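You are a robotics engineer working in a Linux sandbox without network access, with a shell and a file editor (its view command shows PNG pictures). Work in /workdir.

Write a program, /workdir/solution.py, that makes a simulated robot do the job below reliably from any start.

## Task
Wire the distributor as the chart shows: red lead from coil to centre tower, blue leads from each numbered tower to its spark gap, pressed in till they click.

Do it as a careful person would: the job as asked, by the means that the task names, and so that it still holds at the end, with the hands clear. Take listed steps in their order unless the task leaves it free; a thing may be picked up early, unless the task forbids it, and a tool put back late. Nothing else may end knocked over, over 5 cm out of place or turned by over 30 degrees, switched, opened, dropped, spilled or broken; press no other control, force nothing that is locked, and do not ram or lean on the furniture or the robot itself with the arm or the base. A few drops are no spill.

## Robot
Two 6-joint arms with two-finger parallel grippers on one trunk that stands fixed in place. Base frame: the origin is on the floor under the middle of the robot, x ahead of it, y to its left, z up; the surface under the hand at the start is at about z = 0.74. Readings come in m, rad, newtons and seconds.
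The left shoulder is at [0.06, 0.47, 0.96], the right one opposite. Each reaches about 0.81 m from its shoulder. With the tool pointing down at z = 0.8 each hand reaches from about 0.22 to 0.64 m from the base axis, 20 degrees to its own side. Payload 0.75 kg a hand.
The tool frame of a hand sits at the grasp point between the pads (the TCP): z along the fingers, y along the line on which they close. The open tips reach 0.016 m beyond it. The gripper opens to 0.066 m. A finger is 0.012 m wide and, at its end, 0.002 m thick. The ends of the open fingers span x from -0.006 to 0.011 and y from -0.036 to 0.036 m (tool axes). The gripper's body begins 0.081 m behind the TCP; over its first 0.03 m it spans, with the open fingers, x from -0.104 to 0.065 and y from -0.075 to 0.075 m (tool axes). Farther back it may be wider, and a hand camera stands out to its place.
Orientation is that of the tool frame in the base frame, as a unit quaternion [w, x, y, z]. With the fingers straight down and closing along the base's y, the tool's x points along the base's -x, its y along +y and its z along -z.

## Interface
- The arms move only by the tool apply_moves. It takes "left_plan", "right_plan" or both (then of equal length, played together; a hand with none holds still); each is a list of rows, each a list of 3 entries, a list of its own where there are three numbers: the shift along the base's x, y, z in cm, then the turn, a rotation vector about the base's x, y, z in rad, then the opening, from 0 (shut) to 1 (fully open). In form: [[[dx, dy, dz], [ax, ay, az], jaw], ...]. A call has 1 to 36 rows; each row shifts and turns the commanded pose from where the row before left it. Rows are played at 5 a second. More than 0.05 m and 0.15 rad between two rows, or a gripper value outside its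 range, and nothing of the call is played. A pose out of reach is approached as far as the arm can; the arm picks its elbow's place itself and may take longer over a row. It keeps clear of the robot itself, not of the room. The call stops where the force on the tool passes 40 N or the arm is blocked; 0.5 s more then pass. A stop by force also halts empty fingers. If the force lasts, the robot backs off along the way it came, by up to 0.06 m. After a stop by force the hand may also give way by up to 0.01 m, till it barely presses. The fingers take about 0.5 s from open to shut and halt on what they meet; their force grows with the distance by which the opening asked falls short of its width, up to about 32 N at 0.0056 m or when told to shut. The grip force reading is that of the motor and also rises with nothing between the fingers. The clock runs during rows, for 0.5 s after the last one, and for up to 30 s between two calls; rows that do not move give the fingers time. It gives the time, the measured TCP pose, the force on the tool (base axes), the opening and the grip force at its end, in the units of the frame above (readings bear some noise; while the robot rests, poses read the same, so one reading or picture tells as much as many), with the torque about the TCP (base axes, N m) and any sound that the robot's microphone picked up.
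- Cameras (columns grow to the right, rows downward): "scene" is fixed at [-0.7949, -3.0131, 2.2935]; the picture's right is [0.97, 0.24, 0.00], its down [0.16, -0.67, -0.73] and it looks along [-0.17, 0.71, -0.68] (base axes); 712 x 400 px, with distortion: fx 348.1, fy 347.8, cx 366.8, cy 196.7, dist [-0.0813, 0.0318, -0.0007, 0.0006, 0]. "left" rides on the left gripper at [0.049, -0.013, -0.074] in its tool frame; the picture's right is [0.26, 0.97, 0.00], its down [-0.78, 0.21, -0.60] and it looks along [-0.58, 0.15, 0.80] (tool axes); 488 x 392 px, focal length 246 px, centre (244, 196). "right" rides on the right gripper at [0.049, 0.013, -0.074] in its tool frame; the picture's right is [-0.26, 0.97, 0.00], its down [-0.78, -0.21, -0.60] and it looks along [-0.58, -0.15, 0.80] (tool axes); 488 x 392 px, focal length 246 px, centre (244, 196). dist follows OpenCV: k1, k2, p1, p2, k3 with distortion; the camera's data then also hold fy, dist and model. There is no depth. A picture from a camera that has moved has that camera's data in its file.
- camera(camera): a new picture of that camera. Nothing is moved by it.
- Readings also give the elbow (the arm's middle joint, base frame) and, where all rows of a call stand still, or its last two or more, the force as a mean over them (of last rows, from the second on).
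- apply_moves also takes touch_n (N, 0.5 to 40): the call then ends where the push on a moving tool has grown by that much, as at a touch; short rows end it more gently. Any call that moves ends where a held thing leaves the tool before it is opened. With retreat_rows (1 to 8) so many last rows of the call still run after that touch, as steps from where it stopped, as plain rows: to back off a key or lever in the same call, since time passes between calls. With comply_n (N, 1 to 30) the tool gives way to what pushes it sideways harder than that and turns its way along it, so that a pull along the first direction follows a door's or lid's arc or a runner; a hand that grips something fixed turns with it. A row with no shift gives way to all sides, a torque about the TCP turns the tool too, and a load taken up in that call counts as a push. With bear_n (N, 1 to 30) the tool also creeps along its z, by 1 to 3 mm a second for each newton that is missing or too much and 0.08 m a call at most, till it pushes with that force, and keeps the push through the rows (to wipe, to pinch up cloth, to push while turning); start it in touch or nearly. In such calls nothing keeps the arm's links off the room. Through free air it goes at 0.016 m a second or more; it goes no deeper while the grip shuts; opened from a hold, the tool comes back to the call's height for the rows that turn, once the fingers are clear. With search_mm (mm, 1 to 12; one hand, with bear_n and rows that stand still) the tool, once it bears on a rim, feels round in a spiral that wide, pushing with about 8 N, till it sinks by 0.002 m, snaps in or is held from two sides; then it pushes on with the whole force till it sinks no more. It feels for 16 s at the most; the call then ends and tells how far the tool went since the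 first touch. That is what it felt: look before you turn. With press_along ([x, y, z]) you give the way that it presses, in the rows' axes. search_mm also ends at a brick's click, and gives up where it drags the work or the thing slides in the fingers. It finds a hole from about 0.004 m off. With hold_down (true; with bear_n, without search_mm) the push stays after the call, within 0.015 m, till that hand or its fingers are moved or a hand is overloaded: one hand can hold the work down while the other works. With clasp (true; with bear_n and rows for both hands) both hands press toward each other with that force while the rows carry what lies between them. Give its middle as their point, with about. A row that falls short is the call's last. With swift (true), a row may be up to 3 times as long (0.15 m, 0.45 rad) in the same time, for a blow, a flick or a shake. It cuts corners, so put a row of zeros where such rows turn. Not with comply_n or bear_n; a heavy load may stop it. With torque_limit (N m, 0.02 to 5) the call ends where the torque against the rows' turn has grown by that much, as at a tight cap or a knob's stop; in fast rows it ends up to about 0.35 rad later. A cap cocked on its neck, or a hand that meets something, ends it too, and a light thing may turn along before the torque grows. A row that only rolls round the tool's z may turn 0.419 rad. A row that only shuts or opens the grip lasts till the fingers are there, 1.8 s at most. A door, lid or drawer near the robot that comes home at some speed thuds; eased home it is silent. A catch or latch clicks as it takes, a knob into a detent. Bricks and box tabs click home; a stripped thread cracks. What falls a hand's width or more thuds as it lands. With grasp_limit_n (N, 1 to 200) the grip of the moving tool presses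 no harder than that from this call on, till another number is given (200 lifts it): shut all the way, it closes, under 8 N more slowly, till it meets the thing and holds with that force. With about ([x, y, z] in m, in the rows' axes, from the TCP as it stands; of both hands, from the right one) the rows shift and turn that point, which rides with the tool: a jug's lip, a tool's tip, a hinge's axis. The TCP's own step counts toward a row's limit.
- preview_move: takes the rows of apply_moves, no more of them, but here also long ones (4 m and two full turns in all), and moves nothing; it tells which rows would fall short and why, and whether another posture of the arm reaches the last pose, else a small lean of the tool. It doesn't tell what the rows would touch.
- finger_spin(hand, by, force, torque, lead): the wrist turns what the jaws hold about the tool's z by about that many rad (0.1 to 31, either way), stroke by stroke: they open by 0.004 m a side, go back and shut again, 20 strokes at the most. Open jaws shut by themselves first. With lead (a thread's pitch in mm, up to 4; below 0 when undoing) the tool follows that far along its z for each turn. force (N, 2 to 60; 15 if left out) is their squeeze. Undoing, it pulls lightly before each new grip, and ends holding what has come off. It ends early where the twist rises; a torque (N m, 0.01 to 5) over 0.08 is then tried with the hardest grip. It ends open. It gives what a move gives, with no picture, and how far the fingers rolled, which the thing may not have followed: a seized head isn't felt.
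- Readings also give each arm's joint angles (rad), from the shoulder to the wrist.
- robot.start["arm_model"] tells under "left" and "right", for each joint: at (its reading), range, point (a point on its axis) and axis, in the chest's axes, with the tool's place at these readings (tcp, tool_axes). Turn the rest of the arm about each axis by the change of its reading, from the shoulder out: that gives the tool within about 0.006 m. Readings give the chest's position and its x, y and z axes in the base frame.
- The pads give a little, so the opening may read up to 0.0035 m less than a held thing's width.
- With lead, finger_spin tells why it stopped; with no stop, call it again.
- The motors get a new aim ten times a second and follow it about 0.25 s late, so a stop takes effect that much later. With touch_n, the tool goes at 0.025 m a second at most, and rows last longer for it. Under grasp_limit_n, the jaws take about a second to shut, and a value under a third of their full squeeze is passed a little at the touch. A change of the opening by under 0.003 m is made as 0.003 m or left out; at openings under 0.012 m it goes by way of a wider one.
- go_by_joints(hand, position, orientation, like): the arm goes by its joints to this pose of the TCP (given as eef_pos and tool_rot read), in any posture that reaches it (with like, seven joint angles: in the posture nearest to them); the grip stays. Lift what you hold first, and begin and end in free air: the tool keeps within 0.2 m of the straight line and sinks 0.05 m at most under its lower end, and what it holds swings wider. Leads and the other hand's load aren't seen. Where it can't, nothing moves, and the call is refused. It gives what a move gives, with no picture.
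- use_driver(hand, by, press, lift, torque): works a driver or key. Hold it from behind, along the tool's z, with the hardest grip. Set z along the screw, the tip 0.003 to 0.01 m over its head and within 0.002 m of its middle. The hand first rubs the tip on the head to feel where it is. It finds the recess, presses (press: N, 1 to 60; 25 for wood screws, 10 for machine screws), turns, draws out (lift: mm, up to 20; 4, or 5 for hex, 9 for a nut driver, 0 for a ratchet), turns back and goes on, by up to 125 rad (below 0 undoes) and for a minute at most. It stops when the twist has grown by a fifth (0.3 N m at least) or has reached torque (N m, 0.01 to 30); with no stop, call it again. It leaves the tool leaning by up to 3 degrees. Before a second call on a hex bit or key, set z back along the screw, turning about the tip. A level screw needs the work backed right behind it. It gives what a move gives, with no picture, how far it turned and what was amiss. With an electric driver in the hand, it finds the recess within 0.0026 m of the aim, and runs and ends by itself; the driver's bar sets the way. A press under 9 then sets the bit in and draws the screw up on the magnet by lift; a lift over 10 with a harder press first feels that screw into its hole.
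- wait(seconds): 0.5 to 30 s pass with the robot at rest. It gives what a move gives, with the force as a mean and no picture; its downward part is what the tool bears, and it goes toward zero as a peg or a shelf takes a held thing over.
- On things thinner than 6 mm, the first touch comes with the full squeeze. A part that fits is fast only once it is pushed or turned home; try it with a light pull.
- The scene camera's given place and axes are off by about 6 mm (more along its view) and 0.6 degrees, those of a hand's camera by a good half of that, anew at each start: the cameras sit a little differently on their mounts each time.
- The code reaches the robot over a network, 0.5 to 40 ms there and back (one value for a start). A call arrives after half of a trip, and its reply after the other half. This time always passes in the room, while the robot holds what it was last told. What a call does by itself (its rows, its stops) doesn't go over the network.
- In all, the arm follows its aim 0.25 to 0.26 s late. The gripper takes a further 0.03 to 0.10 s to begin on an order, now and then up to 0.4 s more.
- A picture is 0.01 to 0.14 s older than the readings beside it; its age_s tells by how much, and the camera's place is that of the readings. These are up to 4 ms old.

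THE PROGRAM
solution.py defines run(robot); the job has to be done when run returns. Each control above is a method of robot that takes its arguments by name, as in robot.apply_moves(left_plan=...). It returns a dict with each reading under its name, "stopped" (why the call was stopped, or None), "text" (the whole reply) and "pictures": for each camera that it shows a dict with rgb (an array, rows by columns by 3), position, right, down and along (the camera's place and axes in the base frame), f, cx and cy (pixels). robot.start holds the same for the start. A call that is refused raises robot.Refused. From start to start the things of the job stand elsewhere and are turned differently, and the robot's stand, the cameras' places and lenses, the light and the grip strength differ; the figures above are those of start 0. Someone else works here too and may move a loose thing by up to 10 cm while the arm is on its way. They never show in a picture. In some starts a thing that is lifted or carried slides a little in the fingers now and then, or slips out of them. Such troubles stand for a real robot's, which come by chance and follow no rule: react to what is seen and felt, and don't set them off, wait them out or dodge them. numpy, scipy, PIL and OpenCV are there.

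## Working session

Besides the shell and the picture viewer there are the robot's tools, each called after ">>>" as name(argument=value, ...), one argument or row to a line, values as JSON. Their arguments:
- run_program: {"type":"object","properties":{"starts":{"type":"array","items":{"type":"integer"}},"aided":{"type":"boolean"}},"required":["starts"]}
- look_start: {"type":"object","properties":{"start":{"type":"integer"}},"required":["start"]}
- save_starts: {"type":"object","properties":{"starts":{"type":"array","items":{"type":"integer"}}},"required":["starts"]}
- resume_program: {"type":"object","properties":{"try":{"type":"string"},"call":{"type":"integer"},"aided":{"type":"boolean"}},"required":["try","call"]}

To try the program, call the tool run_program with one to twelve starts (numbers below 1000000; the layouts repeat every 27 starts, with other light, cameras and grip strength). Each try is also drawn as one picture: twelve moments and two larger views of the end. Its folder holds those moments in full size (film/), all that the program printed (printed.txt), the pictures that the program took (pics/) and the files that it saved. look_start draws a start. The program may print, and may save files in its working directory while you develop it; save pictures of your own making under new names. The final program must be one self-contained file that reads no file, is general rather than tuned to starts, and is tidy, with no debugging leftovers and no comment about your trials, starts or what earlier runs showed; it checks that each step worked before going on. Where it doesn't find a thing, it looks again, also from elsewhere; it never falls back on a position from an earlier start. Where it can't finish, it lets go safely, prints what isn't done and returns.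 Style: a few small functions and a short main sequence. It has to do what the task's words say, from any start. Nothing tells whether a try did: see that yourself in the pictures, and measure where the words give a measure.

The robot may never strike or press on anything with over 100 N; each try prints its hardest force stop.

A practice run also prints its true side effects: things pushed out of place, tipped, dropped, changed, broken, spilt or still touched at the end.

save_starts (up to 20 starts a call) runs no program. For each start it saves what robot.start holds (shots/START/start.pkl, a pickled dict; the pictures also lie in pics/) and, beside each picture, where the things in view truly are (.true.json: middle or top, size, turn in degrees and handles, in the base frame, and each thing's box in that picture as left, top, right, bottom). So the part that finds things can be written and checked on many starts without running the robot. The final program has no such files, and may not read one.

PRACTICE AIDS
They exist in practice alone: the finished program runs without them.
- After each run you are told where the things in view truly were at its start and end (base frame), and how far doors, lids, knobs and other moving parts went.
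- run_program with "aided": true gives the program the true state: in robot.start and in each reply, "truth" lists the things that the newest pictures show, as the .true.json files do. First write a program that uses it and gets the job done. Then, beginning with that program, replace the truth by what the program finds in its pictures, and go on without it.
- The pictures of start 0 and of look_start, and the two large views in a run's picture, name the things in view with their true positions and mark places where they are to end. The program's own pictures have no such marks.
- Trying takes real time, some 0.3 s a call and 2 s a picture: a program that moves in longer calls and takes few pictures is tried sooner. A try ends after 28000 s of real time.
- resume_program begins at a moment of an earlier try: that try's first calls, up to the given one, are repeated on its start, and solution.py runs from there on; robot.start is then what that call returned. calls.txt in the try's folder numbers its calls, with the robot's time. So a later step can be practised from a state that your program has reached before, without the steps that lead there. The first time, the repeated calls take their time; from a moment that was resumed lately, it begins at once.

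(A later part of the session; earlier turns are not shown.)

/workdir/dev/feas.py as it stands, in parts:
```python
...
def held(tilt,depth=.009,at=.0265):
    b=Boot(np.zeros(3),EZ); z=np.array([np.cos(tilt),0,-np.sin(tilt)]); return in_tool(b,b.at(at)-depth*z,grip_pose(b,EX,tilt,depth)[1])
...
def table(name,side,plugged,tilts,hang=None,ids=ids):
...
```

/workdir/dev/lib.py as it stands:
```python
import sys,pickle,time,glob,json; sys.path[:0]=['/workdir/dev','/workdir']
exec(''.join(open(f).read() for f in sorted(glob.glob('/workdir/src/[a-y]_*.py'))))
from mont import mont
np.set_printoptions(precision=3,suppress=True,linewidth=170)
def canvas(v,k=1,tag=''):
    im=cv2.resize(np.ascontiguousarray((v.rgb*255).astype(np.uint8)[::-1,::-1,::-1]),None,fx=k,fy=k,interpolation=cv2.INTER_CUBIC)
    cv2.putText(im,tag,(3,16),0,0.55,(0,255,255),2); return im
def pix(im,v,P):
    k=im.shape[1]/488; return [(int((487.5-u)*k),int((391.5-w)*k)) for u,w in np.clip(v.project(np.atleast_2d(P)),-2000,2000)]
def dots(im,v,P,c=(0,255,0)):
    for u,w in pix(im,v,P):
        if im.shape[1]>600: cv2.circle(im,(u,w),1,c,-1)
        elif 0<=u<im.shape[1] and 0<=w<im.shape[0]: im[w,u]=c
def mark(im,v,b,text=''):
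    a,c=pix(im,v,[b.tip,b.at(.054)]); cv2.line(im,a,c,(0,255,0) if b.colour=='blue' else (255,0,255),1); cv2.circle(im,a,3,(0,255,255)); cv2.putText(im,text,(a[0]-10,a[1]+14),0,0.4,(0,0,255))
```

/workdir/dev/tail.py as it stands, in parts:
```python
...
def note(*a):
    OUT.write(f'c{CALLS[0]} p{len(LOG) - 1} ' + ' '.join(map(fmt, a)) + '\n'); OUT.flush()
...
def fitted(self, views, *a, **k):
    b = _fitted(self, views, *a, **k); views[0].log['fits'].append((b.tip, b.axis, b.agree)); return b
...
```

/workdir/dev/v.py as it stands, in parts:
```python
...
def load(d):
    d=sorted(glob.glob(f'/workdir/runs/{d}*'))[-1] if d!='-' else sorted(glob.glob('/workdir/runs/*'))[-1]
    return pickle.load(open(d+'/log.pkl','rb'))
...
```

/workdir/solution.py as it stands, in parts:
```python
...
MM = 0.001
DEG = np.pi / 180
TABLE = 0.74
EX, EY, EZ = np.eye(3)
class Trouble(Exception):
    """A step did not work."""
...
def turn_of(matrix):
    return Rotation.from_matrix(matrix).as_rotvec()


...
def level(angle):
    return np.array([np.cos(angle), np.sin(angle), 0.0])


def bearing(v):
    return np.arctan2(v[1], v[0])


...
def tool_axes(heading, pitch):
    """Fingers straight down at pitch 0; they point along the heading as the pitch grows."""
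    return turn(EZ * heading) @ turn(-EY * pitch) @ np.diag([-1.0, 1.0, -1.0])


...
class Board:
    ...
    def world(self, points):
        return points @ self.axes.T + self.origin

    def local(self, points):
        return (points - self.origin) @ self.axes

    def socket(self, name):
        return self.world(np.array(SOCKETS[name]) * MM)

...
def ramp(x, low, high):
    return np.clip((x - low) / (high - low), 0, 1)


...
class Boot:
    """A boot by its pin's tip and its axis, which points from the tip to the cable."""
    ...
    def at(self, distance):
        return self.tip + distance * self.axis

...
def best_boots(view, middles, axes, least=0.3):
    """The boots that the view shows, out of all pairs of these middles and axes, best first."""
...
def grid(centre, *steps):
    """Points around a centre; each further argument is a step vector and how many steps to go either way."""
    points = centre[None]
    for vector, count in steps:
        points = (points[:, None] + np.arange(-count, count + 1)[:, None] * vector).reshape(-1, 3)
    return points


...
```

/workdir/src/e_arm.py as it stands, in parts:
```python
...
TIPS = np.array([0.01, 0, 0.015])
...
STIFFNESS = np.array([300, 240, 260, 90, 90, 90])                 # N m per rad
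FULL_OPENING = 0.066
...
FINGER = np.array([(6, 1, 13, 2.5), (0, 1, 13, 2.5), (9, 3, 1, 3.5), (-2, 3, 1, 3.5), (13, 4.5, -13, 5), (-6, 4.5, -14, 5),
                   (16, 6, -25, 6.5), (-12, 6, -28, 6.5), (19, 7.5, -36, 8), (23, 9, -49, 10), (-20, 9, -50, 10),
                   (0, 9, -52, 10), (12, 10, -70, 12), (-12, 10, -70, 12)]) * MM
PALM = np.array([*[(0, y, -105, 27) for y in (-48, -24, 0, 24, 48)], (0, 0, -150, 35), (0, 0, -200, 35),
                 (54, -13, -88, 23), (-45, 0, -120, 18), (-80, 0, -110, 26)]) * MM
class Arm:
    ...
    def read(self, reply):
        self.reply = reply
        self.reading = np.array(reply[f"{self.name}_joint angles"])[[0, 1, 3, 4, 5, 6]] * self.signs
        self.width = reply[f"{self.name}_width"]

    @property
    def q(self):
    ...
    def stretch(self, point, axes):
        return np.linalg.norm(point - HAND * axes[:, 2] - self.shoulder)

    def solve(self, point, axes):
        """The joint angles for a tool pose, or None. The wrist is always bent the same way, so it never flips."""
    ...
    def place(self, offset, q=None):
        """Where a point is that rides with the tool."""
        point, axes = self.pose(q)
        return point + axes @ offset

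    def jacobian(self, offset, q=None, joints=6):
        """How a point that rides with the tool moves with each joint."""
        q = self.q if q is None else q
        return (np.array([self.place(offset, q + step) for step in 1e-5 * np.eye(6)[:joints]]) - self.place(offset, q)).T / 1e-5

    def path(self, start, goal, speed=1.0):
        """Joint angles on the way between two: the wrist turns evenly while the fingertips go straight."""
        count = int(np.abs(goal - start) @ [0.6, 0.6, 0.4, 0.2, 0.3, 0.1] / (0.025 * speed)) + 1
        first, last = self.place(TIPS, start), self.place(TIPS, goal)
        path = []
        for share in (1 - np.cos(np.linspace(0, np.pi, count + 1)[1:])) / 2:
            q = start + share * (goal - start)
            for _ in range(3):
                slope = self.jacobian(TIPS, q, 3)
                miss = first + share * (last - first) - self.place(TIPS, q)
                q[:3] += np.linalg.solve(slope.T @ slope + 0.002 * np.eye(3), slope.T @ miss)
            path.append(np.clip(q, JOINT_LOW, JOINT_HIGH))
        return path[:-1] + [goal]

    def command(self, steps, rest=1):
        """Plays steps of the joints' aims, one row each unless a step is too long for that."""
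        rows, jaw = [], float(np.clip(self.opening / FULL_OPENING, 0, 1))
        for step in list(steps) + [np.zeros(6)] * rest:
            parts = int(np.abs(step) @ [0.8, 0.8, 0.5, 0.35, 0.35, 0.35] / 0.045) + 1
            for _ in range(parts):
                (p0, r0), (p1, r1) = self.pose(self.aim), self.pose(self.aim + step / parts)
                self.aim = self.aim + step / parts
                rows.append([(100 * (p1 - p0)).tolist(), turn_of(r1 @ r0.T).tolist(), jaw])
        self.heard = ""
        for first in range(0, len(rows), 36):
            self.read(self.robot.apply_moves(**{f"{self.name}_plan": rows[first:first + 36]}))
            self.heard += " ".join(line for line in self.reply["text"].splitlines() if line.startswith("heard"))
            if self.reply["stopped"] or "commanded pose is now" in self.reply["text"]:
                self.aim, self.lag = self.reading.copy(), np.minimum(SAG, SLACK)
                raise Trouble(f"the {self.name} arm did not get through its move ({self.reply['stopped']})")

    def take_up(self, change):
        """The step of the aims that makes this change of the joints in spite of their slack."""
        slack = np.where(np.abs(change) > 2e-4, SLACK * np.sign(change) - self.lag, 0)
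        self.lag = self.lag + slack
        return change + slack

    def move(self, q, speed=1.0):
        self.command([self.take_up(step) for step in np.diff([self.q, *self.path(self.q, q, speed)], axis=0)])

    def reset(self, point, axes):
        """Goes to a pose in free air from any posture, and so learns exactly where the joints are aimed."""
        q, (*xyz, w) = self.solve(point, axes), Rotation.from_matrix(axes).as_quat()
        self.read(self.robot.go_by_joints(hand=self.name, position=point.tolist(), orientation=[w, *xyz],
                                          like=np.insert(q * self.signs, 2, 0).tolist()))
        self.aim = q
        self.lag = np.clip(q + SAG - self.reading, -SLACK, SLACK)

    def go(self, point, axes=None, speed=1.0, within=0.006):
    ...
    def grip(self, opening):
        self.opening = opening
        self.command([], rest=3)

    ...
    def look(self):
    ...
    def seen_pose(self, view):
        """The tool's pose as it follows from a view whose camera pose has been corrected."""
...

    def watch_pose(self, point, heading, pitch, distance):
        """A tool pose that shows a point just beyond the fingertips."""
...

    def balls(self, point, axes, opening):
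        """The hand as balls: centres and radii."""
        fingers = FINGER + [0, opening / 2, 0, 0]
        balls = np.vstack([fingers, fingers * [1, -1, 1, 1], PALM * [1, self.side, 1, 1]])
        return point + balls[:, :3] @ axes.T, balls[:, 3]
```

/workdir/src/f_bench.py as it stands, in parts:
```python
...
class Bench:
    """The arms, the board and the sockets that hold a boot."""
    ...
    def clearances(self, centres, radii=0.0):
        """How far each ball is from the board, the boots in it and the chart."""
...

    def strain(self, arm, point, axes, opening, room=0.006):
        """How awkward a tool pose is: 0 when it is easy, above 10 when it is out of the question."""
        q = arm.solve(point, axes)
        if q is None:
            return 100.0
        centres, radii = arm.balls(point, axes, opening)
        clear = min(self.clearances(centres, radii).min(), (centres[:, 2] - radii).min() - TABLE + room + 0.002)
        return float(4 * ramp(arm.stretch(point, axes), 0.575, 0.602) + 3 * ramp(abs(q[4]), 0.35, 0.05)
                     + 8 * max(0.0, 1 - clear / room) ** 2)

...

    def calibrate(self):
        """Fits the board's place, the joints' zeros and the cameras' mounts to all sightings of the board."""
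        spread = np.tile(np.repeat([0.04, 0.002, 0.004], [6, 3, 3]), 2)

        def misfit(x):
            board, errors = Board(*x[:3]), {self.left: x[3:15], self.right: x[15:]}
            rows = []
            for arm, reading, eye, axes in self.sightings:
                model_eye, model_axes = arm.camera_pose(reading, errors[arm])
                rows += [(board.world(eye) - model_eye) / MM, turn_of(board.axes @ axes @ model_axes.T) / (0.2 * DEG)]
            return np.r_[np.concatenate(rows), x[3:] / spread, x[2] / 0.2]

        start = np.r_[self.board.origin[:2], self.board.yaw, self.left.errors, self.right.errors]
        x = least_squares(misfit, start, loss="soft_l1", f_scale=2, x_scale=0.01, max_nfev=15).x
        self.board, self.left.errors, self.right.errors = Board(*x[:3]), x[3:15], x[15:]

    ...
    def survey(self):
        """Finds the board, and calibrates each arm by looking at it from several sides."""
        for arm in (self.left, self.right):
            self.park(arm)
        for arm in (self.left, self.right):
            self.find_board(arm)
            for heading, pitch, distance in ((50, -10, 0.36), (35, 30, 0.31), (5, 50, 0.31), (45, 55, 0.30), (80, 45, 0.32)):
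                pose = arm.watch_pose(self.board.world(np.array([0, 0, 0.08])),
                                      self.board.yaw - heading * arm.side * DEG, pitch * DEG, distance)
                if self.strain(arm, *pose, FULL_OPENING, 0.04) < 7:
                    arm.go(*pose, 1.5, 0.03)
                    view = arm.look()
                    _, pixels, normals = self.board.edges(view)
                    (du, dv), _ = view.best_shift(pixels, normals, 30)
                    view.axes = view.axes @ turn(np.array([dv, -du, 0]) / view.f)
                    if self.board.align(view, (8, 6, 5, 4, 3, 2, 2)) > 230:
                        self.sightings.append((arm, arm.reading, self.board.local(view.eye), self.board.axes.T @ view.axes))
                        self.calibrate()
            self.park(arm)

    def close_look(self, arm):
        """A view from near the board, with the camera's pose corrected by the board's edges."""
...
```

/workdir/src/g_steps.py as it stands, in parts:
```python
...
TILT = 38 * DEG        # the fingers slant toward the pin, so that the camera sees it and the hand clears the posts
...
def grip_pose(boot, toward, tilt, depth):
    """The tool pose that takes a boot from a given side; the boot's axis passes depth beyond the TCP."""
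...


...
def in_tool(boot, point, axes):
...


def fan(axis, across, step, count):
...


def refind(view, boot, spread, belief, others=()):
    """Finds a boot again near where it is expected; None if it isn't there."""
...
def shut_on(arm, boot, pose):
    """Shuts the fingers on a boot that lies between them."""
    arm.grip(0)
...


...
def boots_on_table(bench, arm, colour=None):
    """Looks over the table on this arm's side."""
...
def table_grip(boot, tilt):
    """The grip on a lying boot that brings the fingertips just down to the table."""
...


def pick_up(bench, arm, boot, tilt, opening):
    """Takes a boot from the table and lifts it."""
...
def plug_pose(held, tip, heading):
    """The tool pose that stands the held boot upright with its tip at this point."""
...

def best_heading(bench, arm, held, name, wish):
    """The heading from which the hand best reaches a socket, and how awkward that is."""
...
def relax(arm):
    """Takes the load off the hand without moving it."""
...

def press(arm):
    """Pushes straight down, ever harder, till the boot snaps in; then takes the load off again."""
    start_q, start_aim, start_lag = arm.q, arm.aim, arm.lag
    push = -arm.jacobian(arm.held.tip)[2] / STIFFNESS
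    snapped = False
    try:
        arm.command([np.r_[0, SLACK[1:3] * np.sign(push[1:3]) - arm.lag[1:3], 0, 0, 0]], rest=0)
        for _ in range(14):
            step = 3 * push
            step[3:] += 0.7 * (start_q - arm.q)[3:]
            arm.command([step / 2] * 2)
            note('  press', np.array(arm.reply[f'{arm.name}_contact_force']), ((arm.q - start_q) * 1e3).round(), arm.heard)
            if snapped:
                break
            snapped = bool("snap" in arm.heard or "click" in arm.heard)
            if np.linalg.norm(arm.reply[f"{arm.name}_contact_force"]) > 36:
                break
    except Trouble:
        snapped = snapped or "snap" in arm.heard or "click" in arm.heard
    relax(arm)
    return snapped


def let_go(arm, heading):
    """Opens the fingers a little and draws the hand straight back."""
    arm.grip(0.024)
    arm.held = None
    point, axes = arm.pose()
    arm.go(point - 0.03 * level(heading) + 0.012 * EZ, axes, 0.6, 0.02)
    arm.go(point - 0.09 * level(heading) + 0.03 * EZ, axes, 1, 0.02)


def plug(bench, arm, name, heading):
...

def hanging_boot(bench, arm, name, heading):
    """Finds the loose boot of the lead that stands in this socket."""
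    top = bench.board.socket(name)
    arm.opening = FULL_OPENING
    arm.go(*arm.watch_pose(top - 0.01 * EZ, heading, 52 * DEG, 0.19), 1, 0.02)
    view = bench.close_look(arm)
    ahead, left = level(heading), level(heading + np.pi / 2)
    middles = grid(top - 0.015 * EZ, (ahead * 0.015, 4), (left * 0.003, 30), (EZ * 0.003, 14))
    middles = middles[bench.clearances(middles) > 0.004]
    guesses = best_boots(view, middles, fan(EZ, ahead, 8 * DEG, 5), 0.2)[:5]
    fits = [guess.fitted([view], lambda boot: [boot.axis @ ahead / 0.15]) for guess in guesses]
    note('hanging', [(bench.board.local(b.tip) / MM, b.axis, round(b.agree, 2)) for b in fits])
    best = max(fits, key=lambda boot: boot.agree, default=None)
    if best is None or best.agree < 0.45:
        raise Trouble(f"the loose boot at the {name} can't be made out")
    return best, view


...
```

View /workdir/start0/pics/000_scene.png

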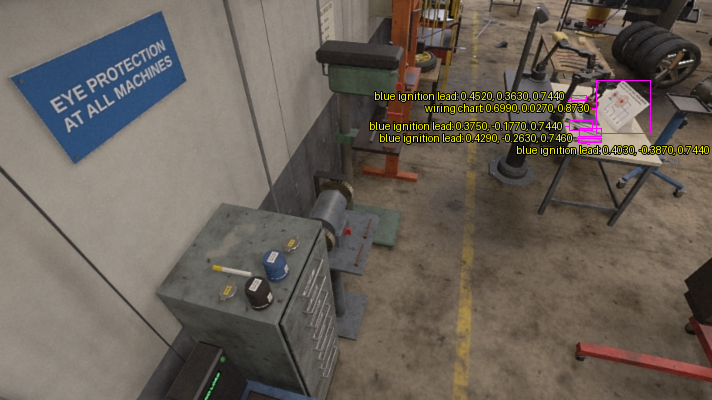

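View /workdir/pics/m0.png

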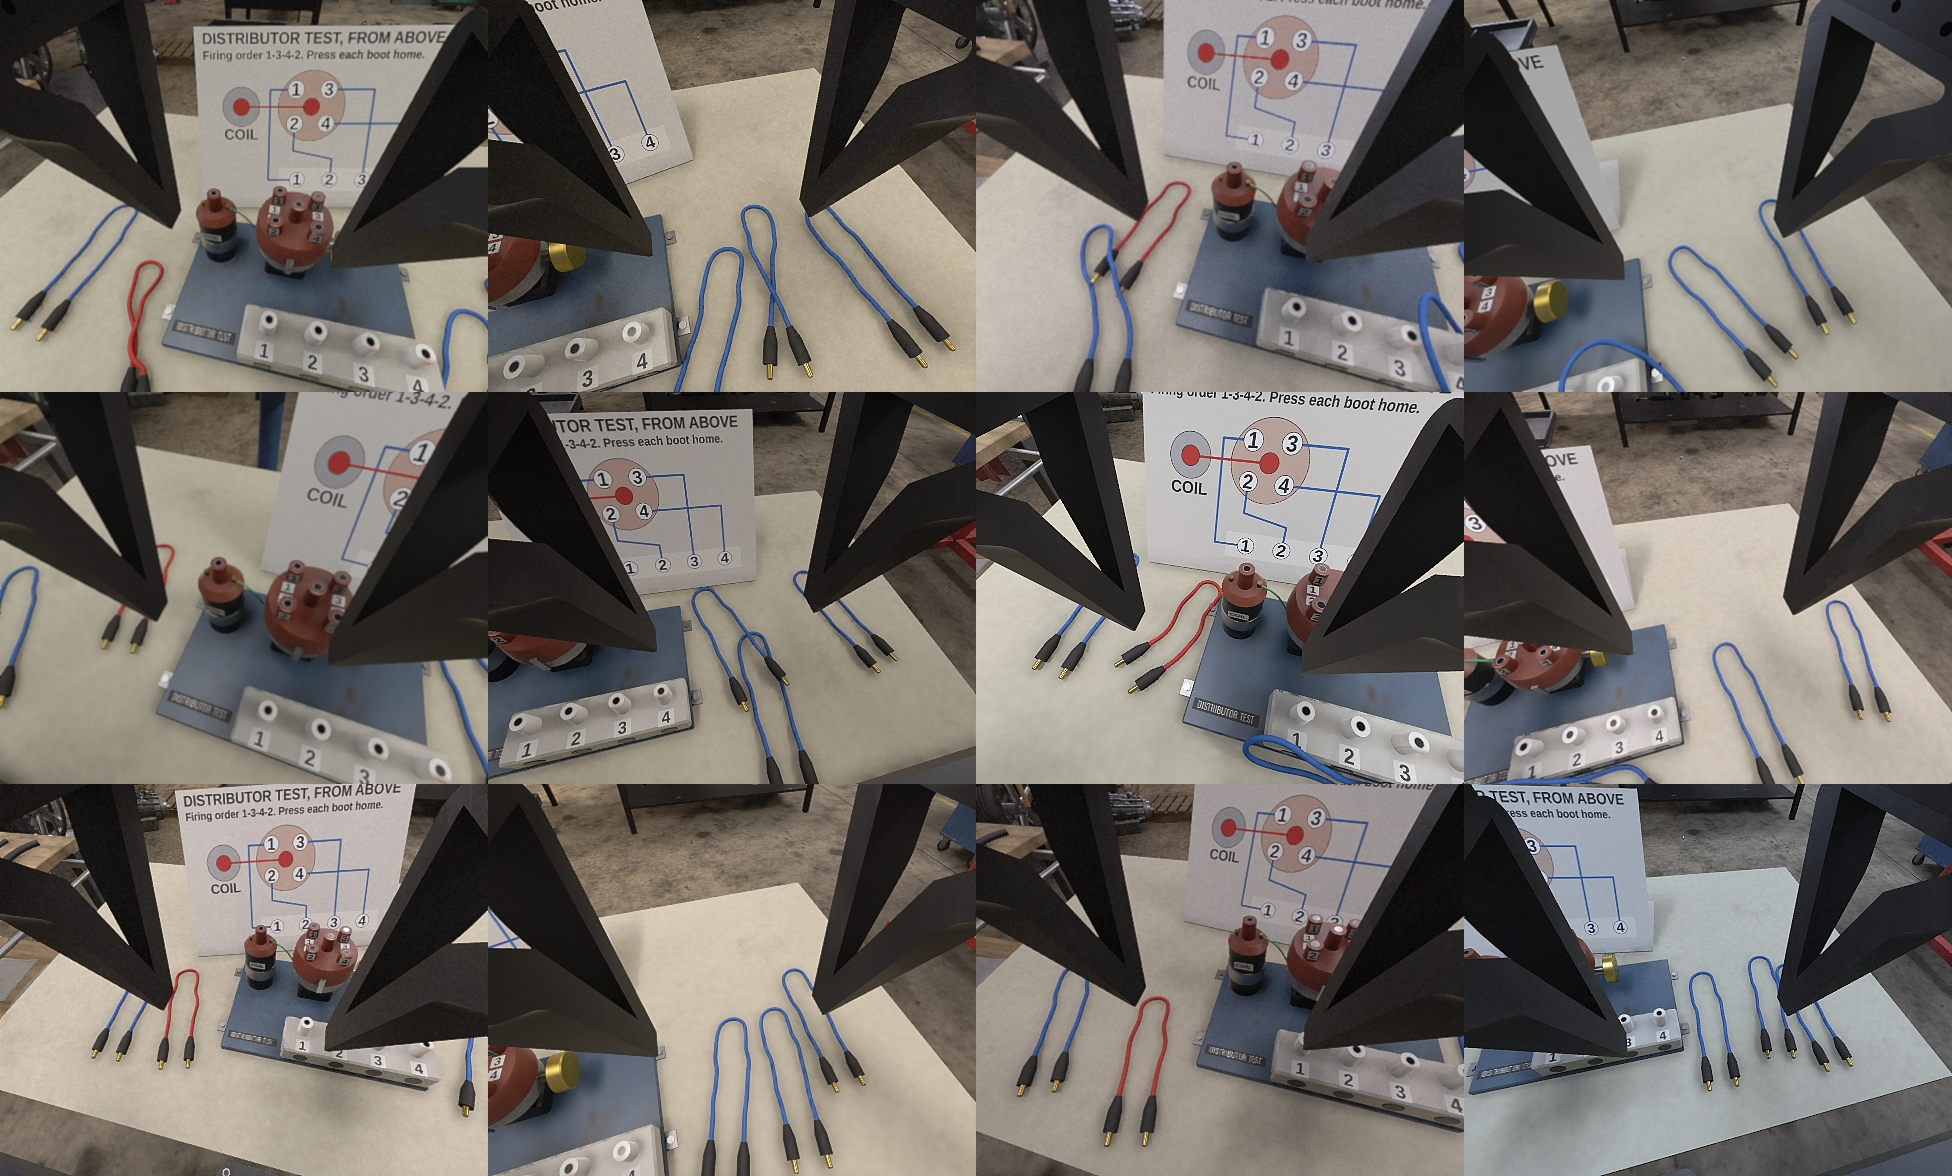

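```bash
cd /workdir && python -c "
import pickle,numpy as np
np.set_printoptions(precision=3,suppress=True,linewidth=200)
lay=pickle.load(open('dev/layouts.pkl','rb'))
print(type(lay), lay[0])
" | cut -c1-1500; ls shots/0 shots/0/pics; cat dev/t_table.py; cat dev/mont.py mont.py 2>/dev/null; cat shots/0/pics/000_left.true.json | head -c 1500
```

```text
<class 'dict'> (array([0.444, 0.041, 0.744]), {'name': 'wiring chart', 'centre': [0.699, 0.027, 0.873], 'size': [0.42, 0.193, 0.265], 'yaw': -79.0, 'tilt': 0, 'foot_top_z': [0.74, 1.005], 'box': [596, 80, 650, 133]}, [{'name': 'lead boot', 'centre': [0.333, 0.396, 0.748], 'size': [0.016, 0.016, 0.054], 'yaw': -95.0, 'tilt': 90, 'foot_top_z': [0.74, 0.756]}, {'name': 'lead boot', 'centre': [0.329, 0.352, 0.748], 'size': [0.016, 0.016, 0.054], 'yaw': -95.0, 'tilt': 90, 'foot_top_z': [0.74, 0.756]}, {'name': 'lead boot', 'centre': [0.275, 0.212, 0.748], 'size': [0.016, 0.016, 0.054], 'yaw': -73.0, 'tilt': 91, 'foot_top_z': [0.74, 0.757]}, {'name': 'lead boot', 'centre': [0.272, 0.19, 0.75], 'size': [0.016, 0.016, 0.054], 'yaw': -67.0, 'tilt': 86, 'foot_top_z': [0.738, 0.761]}, {'name': 'lead boot', 'centre': [0.316, -0.229, 0.75], 'size': [0.016, 0.016, 0.054], 'yaw': 67.0, 'tilt': 98, 'foot_top_z': [0.738, 0.762]}, {'name': 'lead boot', 'centre': [0.308, -0.263, 0.748], 'size': [0.016, 0.016, 0.054], 'yaw': 94.0, 'tilt': 90, 'foot_top_z': [0.74, 0.756]}, {'name': 'lead boot', 'centre': [0.28, -0.39, 0.748], 'size': [0.016, 0.016, 0.054], 'yaw': -79.0, 'tilt': 90, 'foot_top_z': [0.74, 0.756]}, {'name': 'lead boot', 'centre': [0.285, -0.433, 0.748], 'size': [0.016, 0.016, 0.054], 'yaw': -78.0, 'tilt': 90, 'foot_top_z': [0.74, 0.756]}])
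shots/0:
pics
start.pkl

shots/0/pics:
000_left.json
000_left.png
000_left.true.json
000_right.json
000_right.png
000_right.true.json
000_scene.json
000_scene.png
000_scene.true.json
from lib import *
def job(s):
    d=pickle.load(open(f'shots/{s}/start.pkl','rb')); out=[]
    for h in ('left','right'):
        v=View(d['pictures'][h]); t=time.time()
        bs=best_boots(v,grid(np.array([.4,0,.75]),(EX*.003,100),(EY*.003,220)),[level(a) for a in np.arange(0,360,10)*DEG],0.25)
        im=canvas(v,2,f'{s}{h[0]} {time.time()-t:.1f}')
        for b in bs:
            f=b.fitted([v],lambda c:[c.axis[2]/.05,(c.tip[2]-.748)/.02],(3,2,2)); mark(im,v,f,f'{b.score*100:.0f}/{f.agree*100:.0f}')
        out.append(im)
    return out
if __name__=='__main__':
    from multiprocessing import Pool
    cv2.setNumThreads(1)
    R=Pool(2).map(job,[int(a) for a in sys.argv[1:]]); mont([i[150:] for r in R for i in r],'pics/a.png',3,0.66)
import sys,cv2,numpy as np
def mont(files,out,cols=4,scale=1.0):
    ims=[cv2.imread(f) if isinstance(f,str) else f for f in files]
    ims=[cv2.resize(i,None,fx=scale,fy=scale,interpolation=cv2.INTER_CUBIC if scale>1 else cv2.INTER_AREA) for i in ims]
    h=max(i.shape[0] for i in ims);w=max(i.shape[1] for i in ims)
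    rows=(len(ims)+cols-1)//cols
    M=np.zeros((rows*h,cols*w,3),np.uint8)
    for k,i in enumerate(ims):
        M[k//cols*h:k//cols*h+i.shape[0],k%cols*w:k%cols*w+i.shape[1]]=i
    cv2.imwrite(out,M)
if __name__=="__main__":
    mont(sys.argv[4:],sys.argv[1],int(sys.argv[2]),float(sys.argv[3]))
{"time_s": 0.0, "things": [{"name": "red ignition lead", "centre": [0.365, 0.243, 0.747], "corners": [[0.425, 0.277, 0.745], [0.299, 0.219, 0.748], [0.295, 0.2, 0.751], [0.435, 0.246, 0.743]], "top_z": 0.754, "box": [324, 17, 361, 132]}, {"name": "lead boot", "centre": [0.275, 0.212, 0.748], "size": [0.016, 0.016, 0.054], "yaw": -73.0, "tilt": 91, "foot_top_z": [0.74, 0.757], "box": [351, 0, 368, 25]}, {"name": "lead boot", "centre": [0.272, 0.19, 0.75], "size": [0.016, 0.016, 0.054], "yaw": -67.0, "tilt": 86, "foot_top_z": [0.738, 0.761], "box": [337, 0, 352, 18]}, {"name": "blue ignition lead", "centre": [0.452, 0.363, 0.744], "corners": [[0.358, 0.394, 0.748], [0.354, 0.35, 0.748], [0.535, 0.34, 0.743], [0.532, 0.376, 0.743]], "top_z": 0.748, "box": [349, 91, 445, 188]}, {"name": "lead boot", "centre": [0.333, 0.396, 0.748], "size": [0.016, 0.016, 0.054], "yaw": -95.0, "tilt": 90, "foot_top_z": [0.74, 0.756], "box": [441, 61, 478, 102]}, {"name": "lead boot", "centre": [0.329, 0.352, 0.748], "size": [0.016, 0.016, 0.054], "yaw": -95.0, "tilt": 90, "foot_top_z": [0.74, 0.756], "box": [416, 50, 452, 93]}, {"name": "blue ignition lead", "centre": [0.375, -0.177, 0.744], "corners": [[0.298, -0.111, 0.748], [0.28, -0.151, 0.748], [0.444, -0.229, 0.743], [0.456, -0.202, 0.743]], "top_z": 0.748, "box": [0, 0, 47, 83]}, {"name": "blue ignition lead", "centre": [0.429, -0.263, 0.746], "corners": [[0.339, -0.238, 0.746], [0.332, -0.261, 0.748], [0.504, -0.291, 0.743], [0.513, -0.257
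```

```bash
cd /workdir && cp -r src src_old3 && python - <<'EOF'
import re
p='src/e_arm.py'; s=open(p).read()
s=s.replace('''        count = int(np.abs(goal - start) @ [0.6, 0.6, 0.4, 0.2, 0.3, 0.1] / (0.025 * speed)) + 1
        first, last = self.place(TIPS, start), self.place(TIPS, goal)
''','''        first, last = self.place(TIPS, start), self.place(TIPS, goal)
        count = int(max(np.linalg.norm(last - first) / 0.014, np.abs(goal - start).max() / 0.05) / speed) + 1
''')
s=s.replace('''            parts = int(np.abs(step) @ [0.8, 0.8, 0.5, 0.35, 0.35, 0.35] / 0.045) + 1
''','''            (p0, r0), (p1, r1) = self.pose(self.aim), self.pose(self.aim + step)
            parts = int(max(np.linalg.norm(p1 - p0) / 0.042, np.linalg.norm(turn_of(r1 @ r0.T)) / 0.13)) + 1
''')
s=s.replace('''        self.width = reply[f"{self.name}_width"]
''','''        self.width = reply[f"{self.name}_width"]
        self.force = np.array(reply[f"{self.name}_contact_force"])
''')
s=s.replace('''        """The hand as balls: centres and radii."""
        fingers = FINGER + [0, opening / 2, 0, 0]
        balls = np.vstack([fingers, fingers * [1, -1, 1, 1], PALM * [1, self.side, 1, 1]])
''','''        """The hand as balls: centres and radii."""
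        fingers = FINGER + [0, opening / 2, 0, 0]
        balls = np.vstack([fingers, fingers * [1, -1, 1, 1], PALM * [1, self.side, 1, 1]])
''')
open(p,'w').write(s)

p='src/f_bench.py'; s=open(p).read()
a=s.index('    def strain'); b=s.index('    def calibrate')
s=s[:a]+'''    def room(self, arm, point, axes, opening):
        """How far the hand is from the board and the table."""
        centres, radii = arm.balls(point, axes, opening)
        return min(self.clearances(centres, radii).min(), (centres[:, 2] - radii).min() - TABLE + 0.008)

    def strain(self, arm, point, axes, opening, room=0.003):
        """How awkward a tool pose is: 0 when it is easy, above 10 when it is out of the question."""
        q = arm.solve(point, axes)
        if q is None:
            return 100.0
        return float(4 * ramp(arm.stretch(point, axes), 0.58, 0.602) + 3 * ramp(q[4], 0.35, 0.14) + 3 * ramp(abs(q[3]), 2.4, 2.75)
                     + 8 * max(0.0, 1 - self.room(arm, point, axes, opening) / room) ** 2)

    def travel(self, arm, point, axes, speed=1.5, within=0.02):
        """Goes to a pose by the shortest way that keeps the hand and its boot clear of the board."""
        def room(q):
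            pose = arm.pose(q)
            if arm.held is None:
                return self.room(arm, *pose, arm.opening)
            tip = arm.place(arm.held.tip, q)
            return min(self.room(arm, *pose, arm.width), self.clearances(tip[None])[0], tip[2] - TABLE)

        ends = [arm.pose(), (point, axes)]
        goal = arm.solve(point, axes)
        if goal is None:
            raise Trouble(f"the {arm.name} arm can't reach {point.round(2)}")
        ways = []
        for lift, back in ((None, 0), (0, 0), (0.03, 0), (0, 0.05), (0.04, 0.05), (0.02, 0.11), (0.1, 0.05), (0.1, 0.15)):
            vias = [] if lift is None else [
                arm.solve(np.r_[p[:2], max(ends[0][0][2], point[2]) + lift] - back * level(bearing(a[:, 2] - a[:, 0])), a)
                for p, a in ends]
            stops = [arm.q, *[via for via in vias if via is not None], goal]
            path = [q for a, b in zip(stops, stops[1:]) for q in arm.path(a, b, speed)]
            tips = np.array([arm.place(TIPS, q) for q in path])
            wanted = np.minimum.reduce([np.full(len(path), 0.015)] + [
                room(q) + 0.2 * np.linalg.norm(tips - arm.place(TIPS, q), axis=1) for q in (arm.q, goal)])
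            ways.append((min([room(q) for q in path] - wanted), path))
            if ways[-1][0] > -0.003:
                break
        margin, path = max(ways, key=lambda way: way[0])
        if len(ways) > 1: note('  way', len(ways), margin / MM)
        arm.follow(path)
        if np.linalg.norm(arm.pose()[0] - point) > within:
            arm.go(point, axes, 0.6, within)

    def park_pose(self, arm):
        return np.array([0.24, 0.47 * arm.side, 1.04]), tool_axes(-0.3 * arm.side, 15 * DEG)

    def park(self, arm):
        self.travel(arm, *self.park_pose(arm))
        arm.opening = FULL_OPENING
        arm.reset(*self.park_pose(arm))

'''+s[b:]
s=s.replace('''        for arm in (self.left, self.right):
            self.park(arm)
        for arm in (self.left, self.right):
            self.find_board''','''        for arm in (self.left, self.right):
            arm.reset(*self.park_pose(arm))
        for arm in (self.left, self.right):
            self.find_board''')
s=s.replace('''                    arm.go(*pose, 1.5, 0.03)
''','''                    self.travel(arm, *pose, 2)
''')
open(p,'w').write(s)

p='src/e_arm.py'; s=open(p).read()
s=s.replace('''    def move(self, q, speed=1.0):
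        self.command([self.take_up(step) for step in np.diff([self.q, *self.path(self.q, q, speed)], axis=0)])
''','''    def follow(self, path):
        self.command([self.take_up(step) for step in np.diff([self.q, *path], axis=0)])

    def move(self, q, speed=1.0):
        self.follow(self.path(self.q, q, speed))
''')
open(p,'w').write(s)

p='src/g_steps.py'; s=open(p).read()
a=s.index('def press(arm)'); b=s.index('def let_go')
s=s[:a]+'''def press(arm):
    """Pushes straight down, ever harder and giving way to the sides, till the boot snaps in."""
    start, snapped = arm.q, False
    try:
        for _ in range(18):
            step = arm.jacobian(arm.held.tip).T @ np.r_[0.6 * arm.force[:2], -3.5] / STIFFNESS
            step[3:] += 0.3 * (start - arm.q)[3:]
            arm.command([step / 2] * 2)
            note('  press', arm.force, ((arm.q - start) * 1e3).round(), arm.heard)
            if snapped or np.linalg.norm(arm.force) > 35:
                break
            snapped = arm.clicked()
    except Trouble:
        pass
    snapped = snapped or arm.clicked()
    relax(arm)
    return snapped


'''+s[b:]
a=s.index('def hanging_boot')
s=s[:a]+'''def hanging_boot(bench, arm, expected, colour, wish):
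    """Finds the loose boot of a lead that stands in one socket."""
    arm.opening = 0.05
    for swing in (0, 25, -25):
        poses = [(arm.watch_pose(expected, heading, pitch * DEG, 0.18), heading, pitch)
                 for heading in wish + (swing + np.arange(-30, 31, 10)) * DEG for pitch in (52, 42, 62)]
        pose, heading, _ = min(poses, key=lambda p: bench.strain(arm, *p[0], 0.05, 0.015) + abs(p[2] - 52) / 20
                               + abs(p[1] - wish - swing * DEG) / (20 * DEG))
        bench.travel(arm, *pose)
        view = bench.close_look(arm)
        ahead, left = level(heading), level(heading + np.pi / 2)
        middles = grid(expected, (ahead * 0.015, 4), (left * 0.003, 20), (EZ * 0.003, 14))
        middles = middles[bench.clearances(middles) > 0.004]
        guesses = best_boots(view, middles, fan(EZ, ahead, 8 * DEG, 5), 0.2)[:5]
        fits = [guess.fitted([view], lambda boot: [boot.axis @ ahead / 0.15]) for guess in guesses]
        note('hanging', heading / DEG, [(bench.board.local(b.at(.027)) / MM, b.axis, b.colour, round(b.agree, 2)) for b in fits])
        best = max(fits, key=lambda boot: boot.agree, default=None)
        if best is not None and best.agree > 0.45:
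            return best, view
    raise Trouble("the lead's loose boot can't be made out")


def take_hanging(bench, arm, boot, view, wish, tilts):
    def cost(choice):
        heading, tilt = choice
        return (bench.strain(arm, *grip_pose(boot, level(heading), tilt, 0.008), 0.03, 0.005)
                + abs(heading - wish) / (20 * DEG) + tilts[tilt])

    heading, tilt = min(((heading, tilt) for heading in wish + np.arange(-60, 61, 5) * DEG for tilt in tilts), key=cost)
    note('take', heading / DEG, tilt / DEG, cost((heading, tilt)))
    views = [view]
    for back, spread, arm.opening in ((0.06, 0.02, 0.04), (0.03, 0.008, 0.03)):
        point, axes = grip_pose(boot, level(heading), tilt, 0.008)
        bench.travel(arm, point - back * axes[:, 2], axes, 1, 0.004)
        view = bench.close_look(arm)
        before = boot
        boot = refind(view, boot, spread, lambda b: (b.axis - before.axis) / 0.15, views)
        if boot is None:
            raise Trouble("the loose boot is no longer where it hung")
        note('refound', bench.board.local(boot.at(0.027)) / MM, boot.axis, boot.agree)
        views.append(view)
    point, axes = grip_pose(boot, level(heading), tilt, 0.008)
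    arm.go(point + arm.pose()[0] - arm.seen_pose(view)[0], axes, 0.5, 0.002)
    shut_on(arm, boot, (point, axes))
    return heading


def tilt_costs(bench, arm, name, wish):
    """How awkward a socket is to reach for each slant of the grip."""
    upright = Boot(np.zeros(3), EZ)
    return {tilt: best_heading(bench, arm, in_tool(upright, *grip_pose(upright, EX, tilt, 0.009)), name, wish)[1]
            + abs(tilt - TILT) / (12 * DEG) for tilt in np.array([22, 30, 38, 45]) * DEG}
'''
open(p,'w').write(s)
p='src/e_arm.py'; s=open(p).read()
s=s.replace('''    def take_up(self''','''    def clicked(self):
        return "snap" in self.heard or "click" in self.heard

    def take_up(self''')
open(p,'w').write(s)
EOF
cat > dev/x1.py <<'EOF'

LEADS = [("left", "red", -1, "coil", -70, -70, "centre tower", -40),
         ("left", "blue", 1, "gap 1", -20, -30, "tower 1", -30),
         ("right", "blue", 1, "tower 2", 72, 50, "gap 2", 40),
         ("right", "blue", -1, "tower 3", 55, 55, "gap 3", 55),
         ("right", "blue", -1, "gap 4", 20, 30, "tower 4", 75)]

def first_end(bench, arm, colour, side, name, wish):
    boots = boots_on_table(bench, arm)
    note([(b.colour, b.at(.027), bearing(b.axis) / DEG, b.agree) for b in boots])
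    boots = [b for b in boots if b.colour == colour and (b.tip[1] - bench.board.origin[1]) * arm.side > 0]
    boot = max(boots, key=lambda b: -side * b.tip[1])
    costs = tilt_costs(bench, arm, name, wish); note('tilts', list(costs.values()))
    tilt = min(costs, key=lambda t: costs[t] + bench.strain(arm, *table_grip(boot, t), 0.03))
    pick_up(bench, arm, boot, tilt, 0.03); note('held', arm.held.tip / MM, arm.held.axis, arm.width)
    heading, cost = best_heading(bench, arm, arm.held, name, wish); note('heading', heading / DEG, cost)
    p, axes = arm.pose()
    arm.go(np.array([min(p[0], 0.33), p[1], 0.96]), axes, 1.5, 0.03)
    top = bench.board.socket(name)
    bench.travel(arm, *plug_pose(arm.held, np.array([0.42, bench.board.origin[1] + 0.28 * arm.side, 0.93]), -10 * DEG * arm.side)); arm.look()
    bench.travel(arm, *plug_pose(arm.held, np.r_[top[:2] - 0.12 * level(heading)[:2], top[2] + 0.06], heading)); arm.look()
    bench.travel(arm, *plug_pose(arm.held, top + 0.05 * EZ, heading), 1)
    plug(bench, arm, name, heading)
    return heading

def second_end(bench, arm, colour, expected, take, name, wish):
    boot, view = hanging_boot(bench, arm, expected, colour, take)
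    costs = tilt_costs(bench, arm, name, wish); note('tilts', list(costs.values()))
    took = take_hanging(bench, arm, boot, view, take, costs); note('held', arm.held.tip / MM, arm.held.axis, arm.width)
    heading, cost = best_heading(bench, arm, arm.held, name, wish); note('heading', heading / DEG, cost)
    top = bench.board.socket(name)
    bench.travel(arm, *plug_pose(arm.held, top + 0.025 * EZ, heading), 1)
    plug(bench, arm, name, heading)

def overview(bench, arm):
    bench.travel(arm, *arm.watch_pose(bench.board.world(np.array([0, 0, .17])), -arm.side * 60 * DEG, 60 * DEG, .42)); bench.close_look(arm)

def run(robot):
    bench = Bench(robot); bench.survey(); L, R = bench.left, bench.right
    note('board', bench.board.origin, bench.board.yaw / DEG, len(bench.sightings), L.errors[:6] / DEG, L.errors[6:9] / MM, R.errors[:6] / DEG, R.errors[6:9] / MM, R.reply['time'])
    for hand, colour, side, a, wa, take, b, wb in LEADS:
        arm = getattr(bench, hand)
        note('=====', a, arm.reply['time'])
        heading = first_end(bench, arm, colour, side, a, wa * DEG)
        note('=====', b, arm.reply['time'])
        second_end(bench, arm, colour, bench.board.socket(a) + 0.05 * level(heading + side * np.pi / 2) - 0.03 * EZ, take * DEG, b, wb * DEG)
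        overview(bench, arm); bench.park(arm)
EOF
cat > mk.sh <<'EOF'
#!/bin/bash
cd /workdir && cat src/[a-y]_*.py dev/${1:-x1}.py dev/tail.py > solution.py && python -m py_compile solution.py && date
EOF
chmod +x mk.sh && ./mk.sh
```

```text
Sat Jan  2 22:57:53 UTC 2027
```

>>> run_program(
  starts=[4,5,7],
)

```text
start 4: the program ran to its end; ended at 152 s after 94 calls; force stops 1, the hardest at 40 N; side effects: wj lead a is still touched; picture: runs/018_start4/film.png
truly, at the start (base frame, m): red ignition lead middle [0.457, 0.191, 0.744]; lead boot middle [0.349, 0.186, 0.748], turned -75.0 degrees; lead boot middle [0.361, 0.143, 0.748], turned -75.0 degrees; blue ignition lead middle [0.467, 0.293, 0.744]; lead boot middle [0.343, 0.302, 0.748], turned -84.0 degrees; lead boot middle [0.347, 0.258, 0.748], turned -84.0 degrees; blue ignition lead middle [0.488, -0.337, 0.744]; lead boot middle [0.381, -0.276, 0.748], turned -110.0 degrees; lead boot middle [0.366, -0.317, 0.748], turned -110.0 degrees; blue ignition lead middle [0.484, -0.426, 0.744]; lead boot middle [0.367, -0.384, 0.748], turned -100.0 degrees; lead boot middle [0.36, -0.427, 0.748], turned -100.0 degrees; blue ignition lead middle [0.557, -0.509, 0.744]; lead boot middle [0.436, -0.48, 0.748], turned -93.0 degrees; lead boot middle [0.434, -0.524, 0.748], turned -93.0 degrees
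truly, at the end (base frame, m): red ignition lead middle [0.495, 0.023, 0.982]; lead boot middle [0.53, 0.054, 0.898], turned -156.0 degrees; lead boot middle [0.495, 0.027, 0.865], turned -154.0 degrees; blue ignition lead middle [0.467, 0.293, 0.744]; lead boot middle [0.347, 0.258, 0.748], turned -84.0 degrees; blue ignition lead middle [0.488, -0.337, 0.744]; lead boot middle [0.381, -0.276, 0.748], turned -110.0 degrees; lead boot middle [0.366, -0.317, 0.748], turned -110.0 degrees; blue ignition lead middle [0.484, -0.426, 0.744]; lead boot middle [0.367, -0.384, 0.748], turned -100.0 degrees; lead boot middle [0.36, -0.427, 0.748], turned -100.0 degrees; blue ignition lead middle [0.557, -0.509, 0.744]; lead boot middle [0.436, -0.48, 0.748], turned -93.0 degrees; lead boot middle [0.434, -0.524, 0.748], turned -93.0 degrees; wiring chart middle [0.721, 0.026, 0.873], turned -74.0 degrees
^^^^^^^^^^^^^^^^^^^^^^^^^^^^^^^^^^^
  File "solution.py", line 494, in command
    raise Trouble(f"the {self.name} arm did not get through its move ({self.reply['stopped']})")
<run_path>.Trouble: the left arm did not get through its move (stopped in row 2 (left hand): the force on the tool passed its limit at 40 N (the readings are from after the stop); the commanded pose is now the measured one)

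start 5: the program ran to its end; ended at 287 s after 173 calls; force stops 0; side effects: wj lead is still touched; picture: runs/018_start5/film.png
truly, at the start (base frame, m): red ignition lead middle [0.4, 0.277, 0.744]; lead boot middle [0.292, 0.272, 0.748], turned -76.0 degrees; lead boot middle [0.303, 0.23, 0.748], turned -76.0 degrees; blue ignition lead middle [0.433, 0.44, 0.744]; lead boot middle [0.311, 0.416, 0.748], turned -69.0 degrees; lead boot middle [0.327, 0.375, 0.748], turned -69.0 degrees; blue ignition lead middle [0.454, -0.184, 0.744]; lead boot middle [0.333, -0.154, 0.748], turned -94.0 degrees; lead boot middle [0.33, -0.197, 0.748], turned -94.0 degrees; blue ignition lead middle [0.476, -0.314, 0.744]; lead boot middle [0.361, -0.267, 0.748], turned -102.0 degrees; lead boot middle [0.352, -0.31, 0.748], turned -102.0 degrees; blue ignition lead middle [0.441, -0.377, 0.744]; lead boot middle [0.319, -0.352, 0.748], turned -91.0 degrees; lead boot middle [0.318, -0.396, 0.748], turned -91.0 degrees
truly, at the end (base frame, m): red ignition lead middle [0.531, 0.102, 1.002]; lead boot middle [0.53, 0.155, 0.898], turned -159.0 degrees; lead boot middle [0.53, 0.051, 0.902], turned -163.0 degrees; blue ignition lead middle [0.435, 0.16, 0.913]; lead boot middle [0.447, 0.163, 0.778], turned -102.0 degrees; blue ignition lead middle [0.454, -0.184, 0.744]; lead boot middle [0.333, -0.154, 0.748], turned -94.0 degrees; lead boot middle [0.33, -0.197, 0.748], turned -94.0 degrees; blue ignition lead middle [0.476, -0.314, 0.744]; lead boot middle [0.361, -0.267, 0.748], turned -102.0 degrees; lead boot middle [0.352, -0.31, 0.748], turned -102.0 degrees; blue ignition lead middle [0.441, -0.377, 0.744]; lead boot middle [0.319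, -0.352, 0.748], turned -91.0 degrees; lead boot middle [0.318, -0.396, 0.748], turned -91.0 degrees; wiring chart middle [0.746, 0.1, 0.873], turned -97.0 degrees
^^^^^^^^^^^^^^^^^^^^^^^^^^^^^^^^^^^^^^^^^^^^^^^^^^^^^^^^^^^
  File "solution.py", line 1018, in second_end
    took = take_hanging(bench, arm, boot, view, take, costs); note('held', arm.held.tip / MM, arm.held.axis, arm.width)
  File "solution.py", line 976, in take_hanging
    raise Trouble("the loose boot is no longer where it hung")
<run_path>.Trouble: the loose boot is no longer where it hung

start 7: the program ran to its end; ended at 101 s after 49 calls; force stops 0; side effects: wj lead a is still touched; picture: runs/018_start7/film.png
truly, at the start (base frame, m): red ignition lead middle [0.325, 0.287, 0.747]; lead boot middle [0.26, 0.26, 0.748], turned -108.0 degrees; lead boot middle [0.285, 0.2, 0.748], turned -99.0 degrees; blue ignition lead middle [0.508, 0.418, 0.744]; lead boot middle [0.384, 0.431, 0.748], turned -86.0 degrees; lead boot middle [0.387, 0.388, 0.748], turned -86.0 degrees; blue ignition lead middle [0.409, -0.151, 0.744]; lead boot middle [0.29, -0.116, 0.748], turned -96.0 degrees; lead boot middle [0.285, -0.16, 0.748], turned -96.0 degrees; blue ignition lead middle [0.381, -0.254, 0.744]; lead boot middle [0.266, -0.207, 0.748], turned -102.0 degrees; lead boot middle [0.257, -0.25, 0.748], turned -102.0 degrees; blue ignition lead middle [0.401, -0.438, 0.744]; lead boot middle [0.305, -0.36, 0.748], turned -119.0 degrees; lead boot middle [0.284, -0.398, 0.748], turned -119.0 degrees
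truly, at the end (base frame, m): red ignition lead middle [0.325, 0.301, 0.894]; lead boot middle [0.259, 0.261, 0.949], turned -109.0 degrees; blue ignition lead middle [0.508, 0.418, 0.744]; lead boot middle [0.384, 0.431, 0.748], turned -86.0 degrees; lead boot middle [0.387, 0.388, 0.748], turned -86.0 degrees; blue ignition lead middle [0.409, -0.151, 0.744]; lead boot middle [0.29, -0.116, 0.748], turned -96.0 degrees; lead boot middle [0.285, -0.16, 0.748], turned -96.0 degrees; blue ignition lead middle [0.381, -0.254, 0.744]; lead boot middle [0.266, -0.207, 0.748], turned -102.0 degrees; lead boot middle [0.257, -0.25, 0.748], turned -102.0 degrees; blue ignition lead middle [0.401, -0.438, 0.744]; lead boot middle [0.305, -0.36, 0.748], turned -119.0 degrees; lead boot middle [0.284, -0.398, 0.748], turned -119.0 degrees
ray([0.42, bench.board.origin[1] + 0.28 * arm.side, 0.93]), -10 * DEG * arm.side)); arm.look()
    ~~~~~~~~~~~~^^^^^^^^^^^^^^^^^^^^^^^^^^^^^^^^^^^^^^^^^^^^^^^^^^^^^^^^^^^^^^^^^^^^^^^^^^^^^^^^^^^^^^^^^^^^^^^^^^^^^^^^^^^^^^^^^^
  File "solution.py", line 617, in travel
    raise Trouble(f"the {arm.name} arm can't reach {point.round(2)}")
<run_path>.Trouble: the left arm can't reach [0.41 0.37 0.97]
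```

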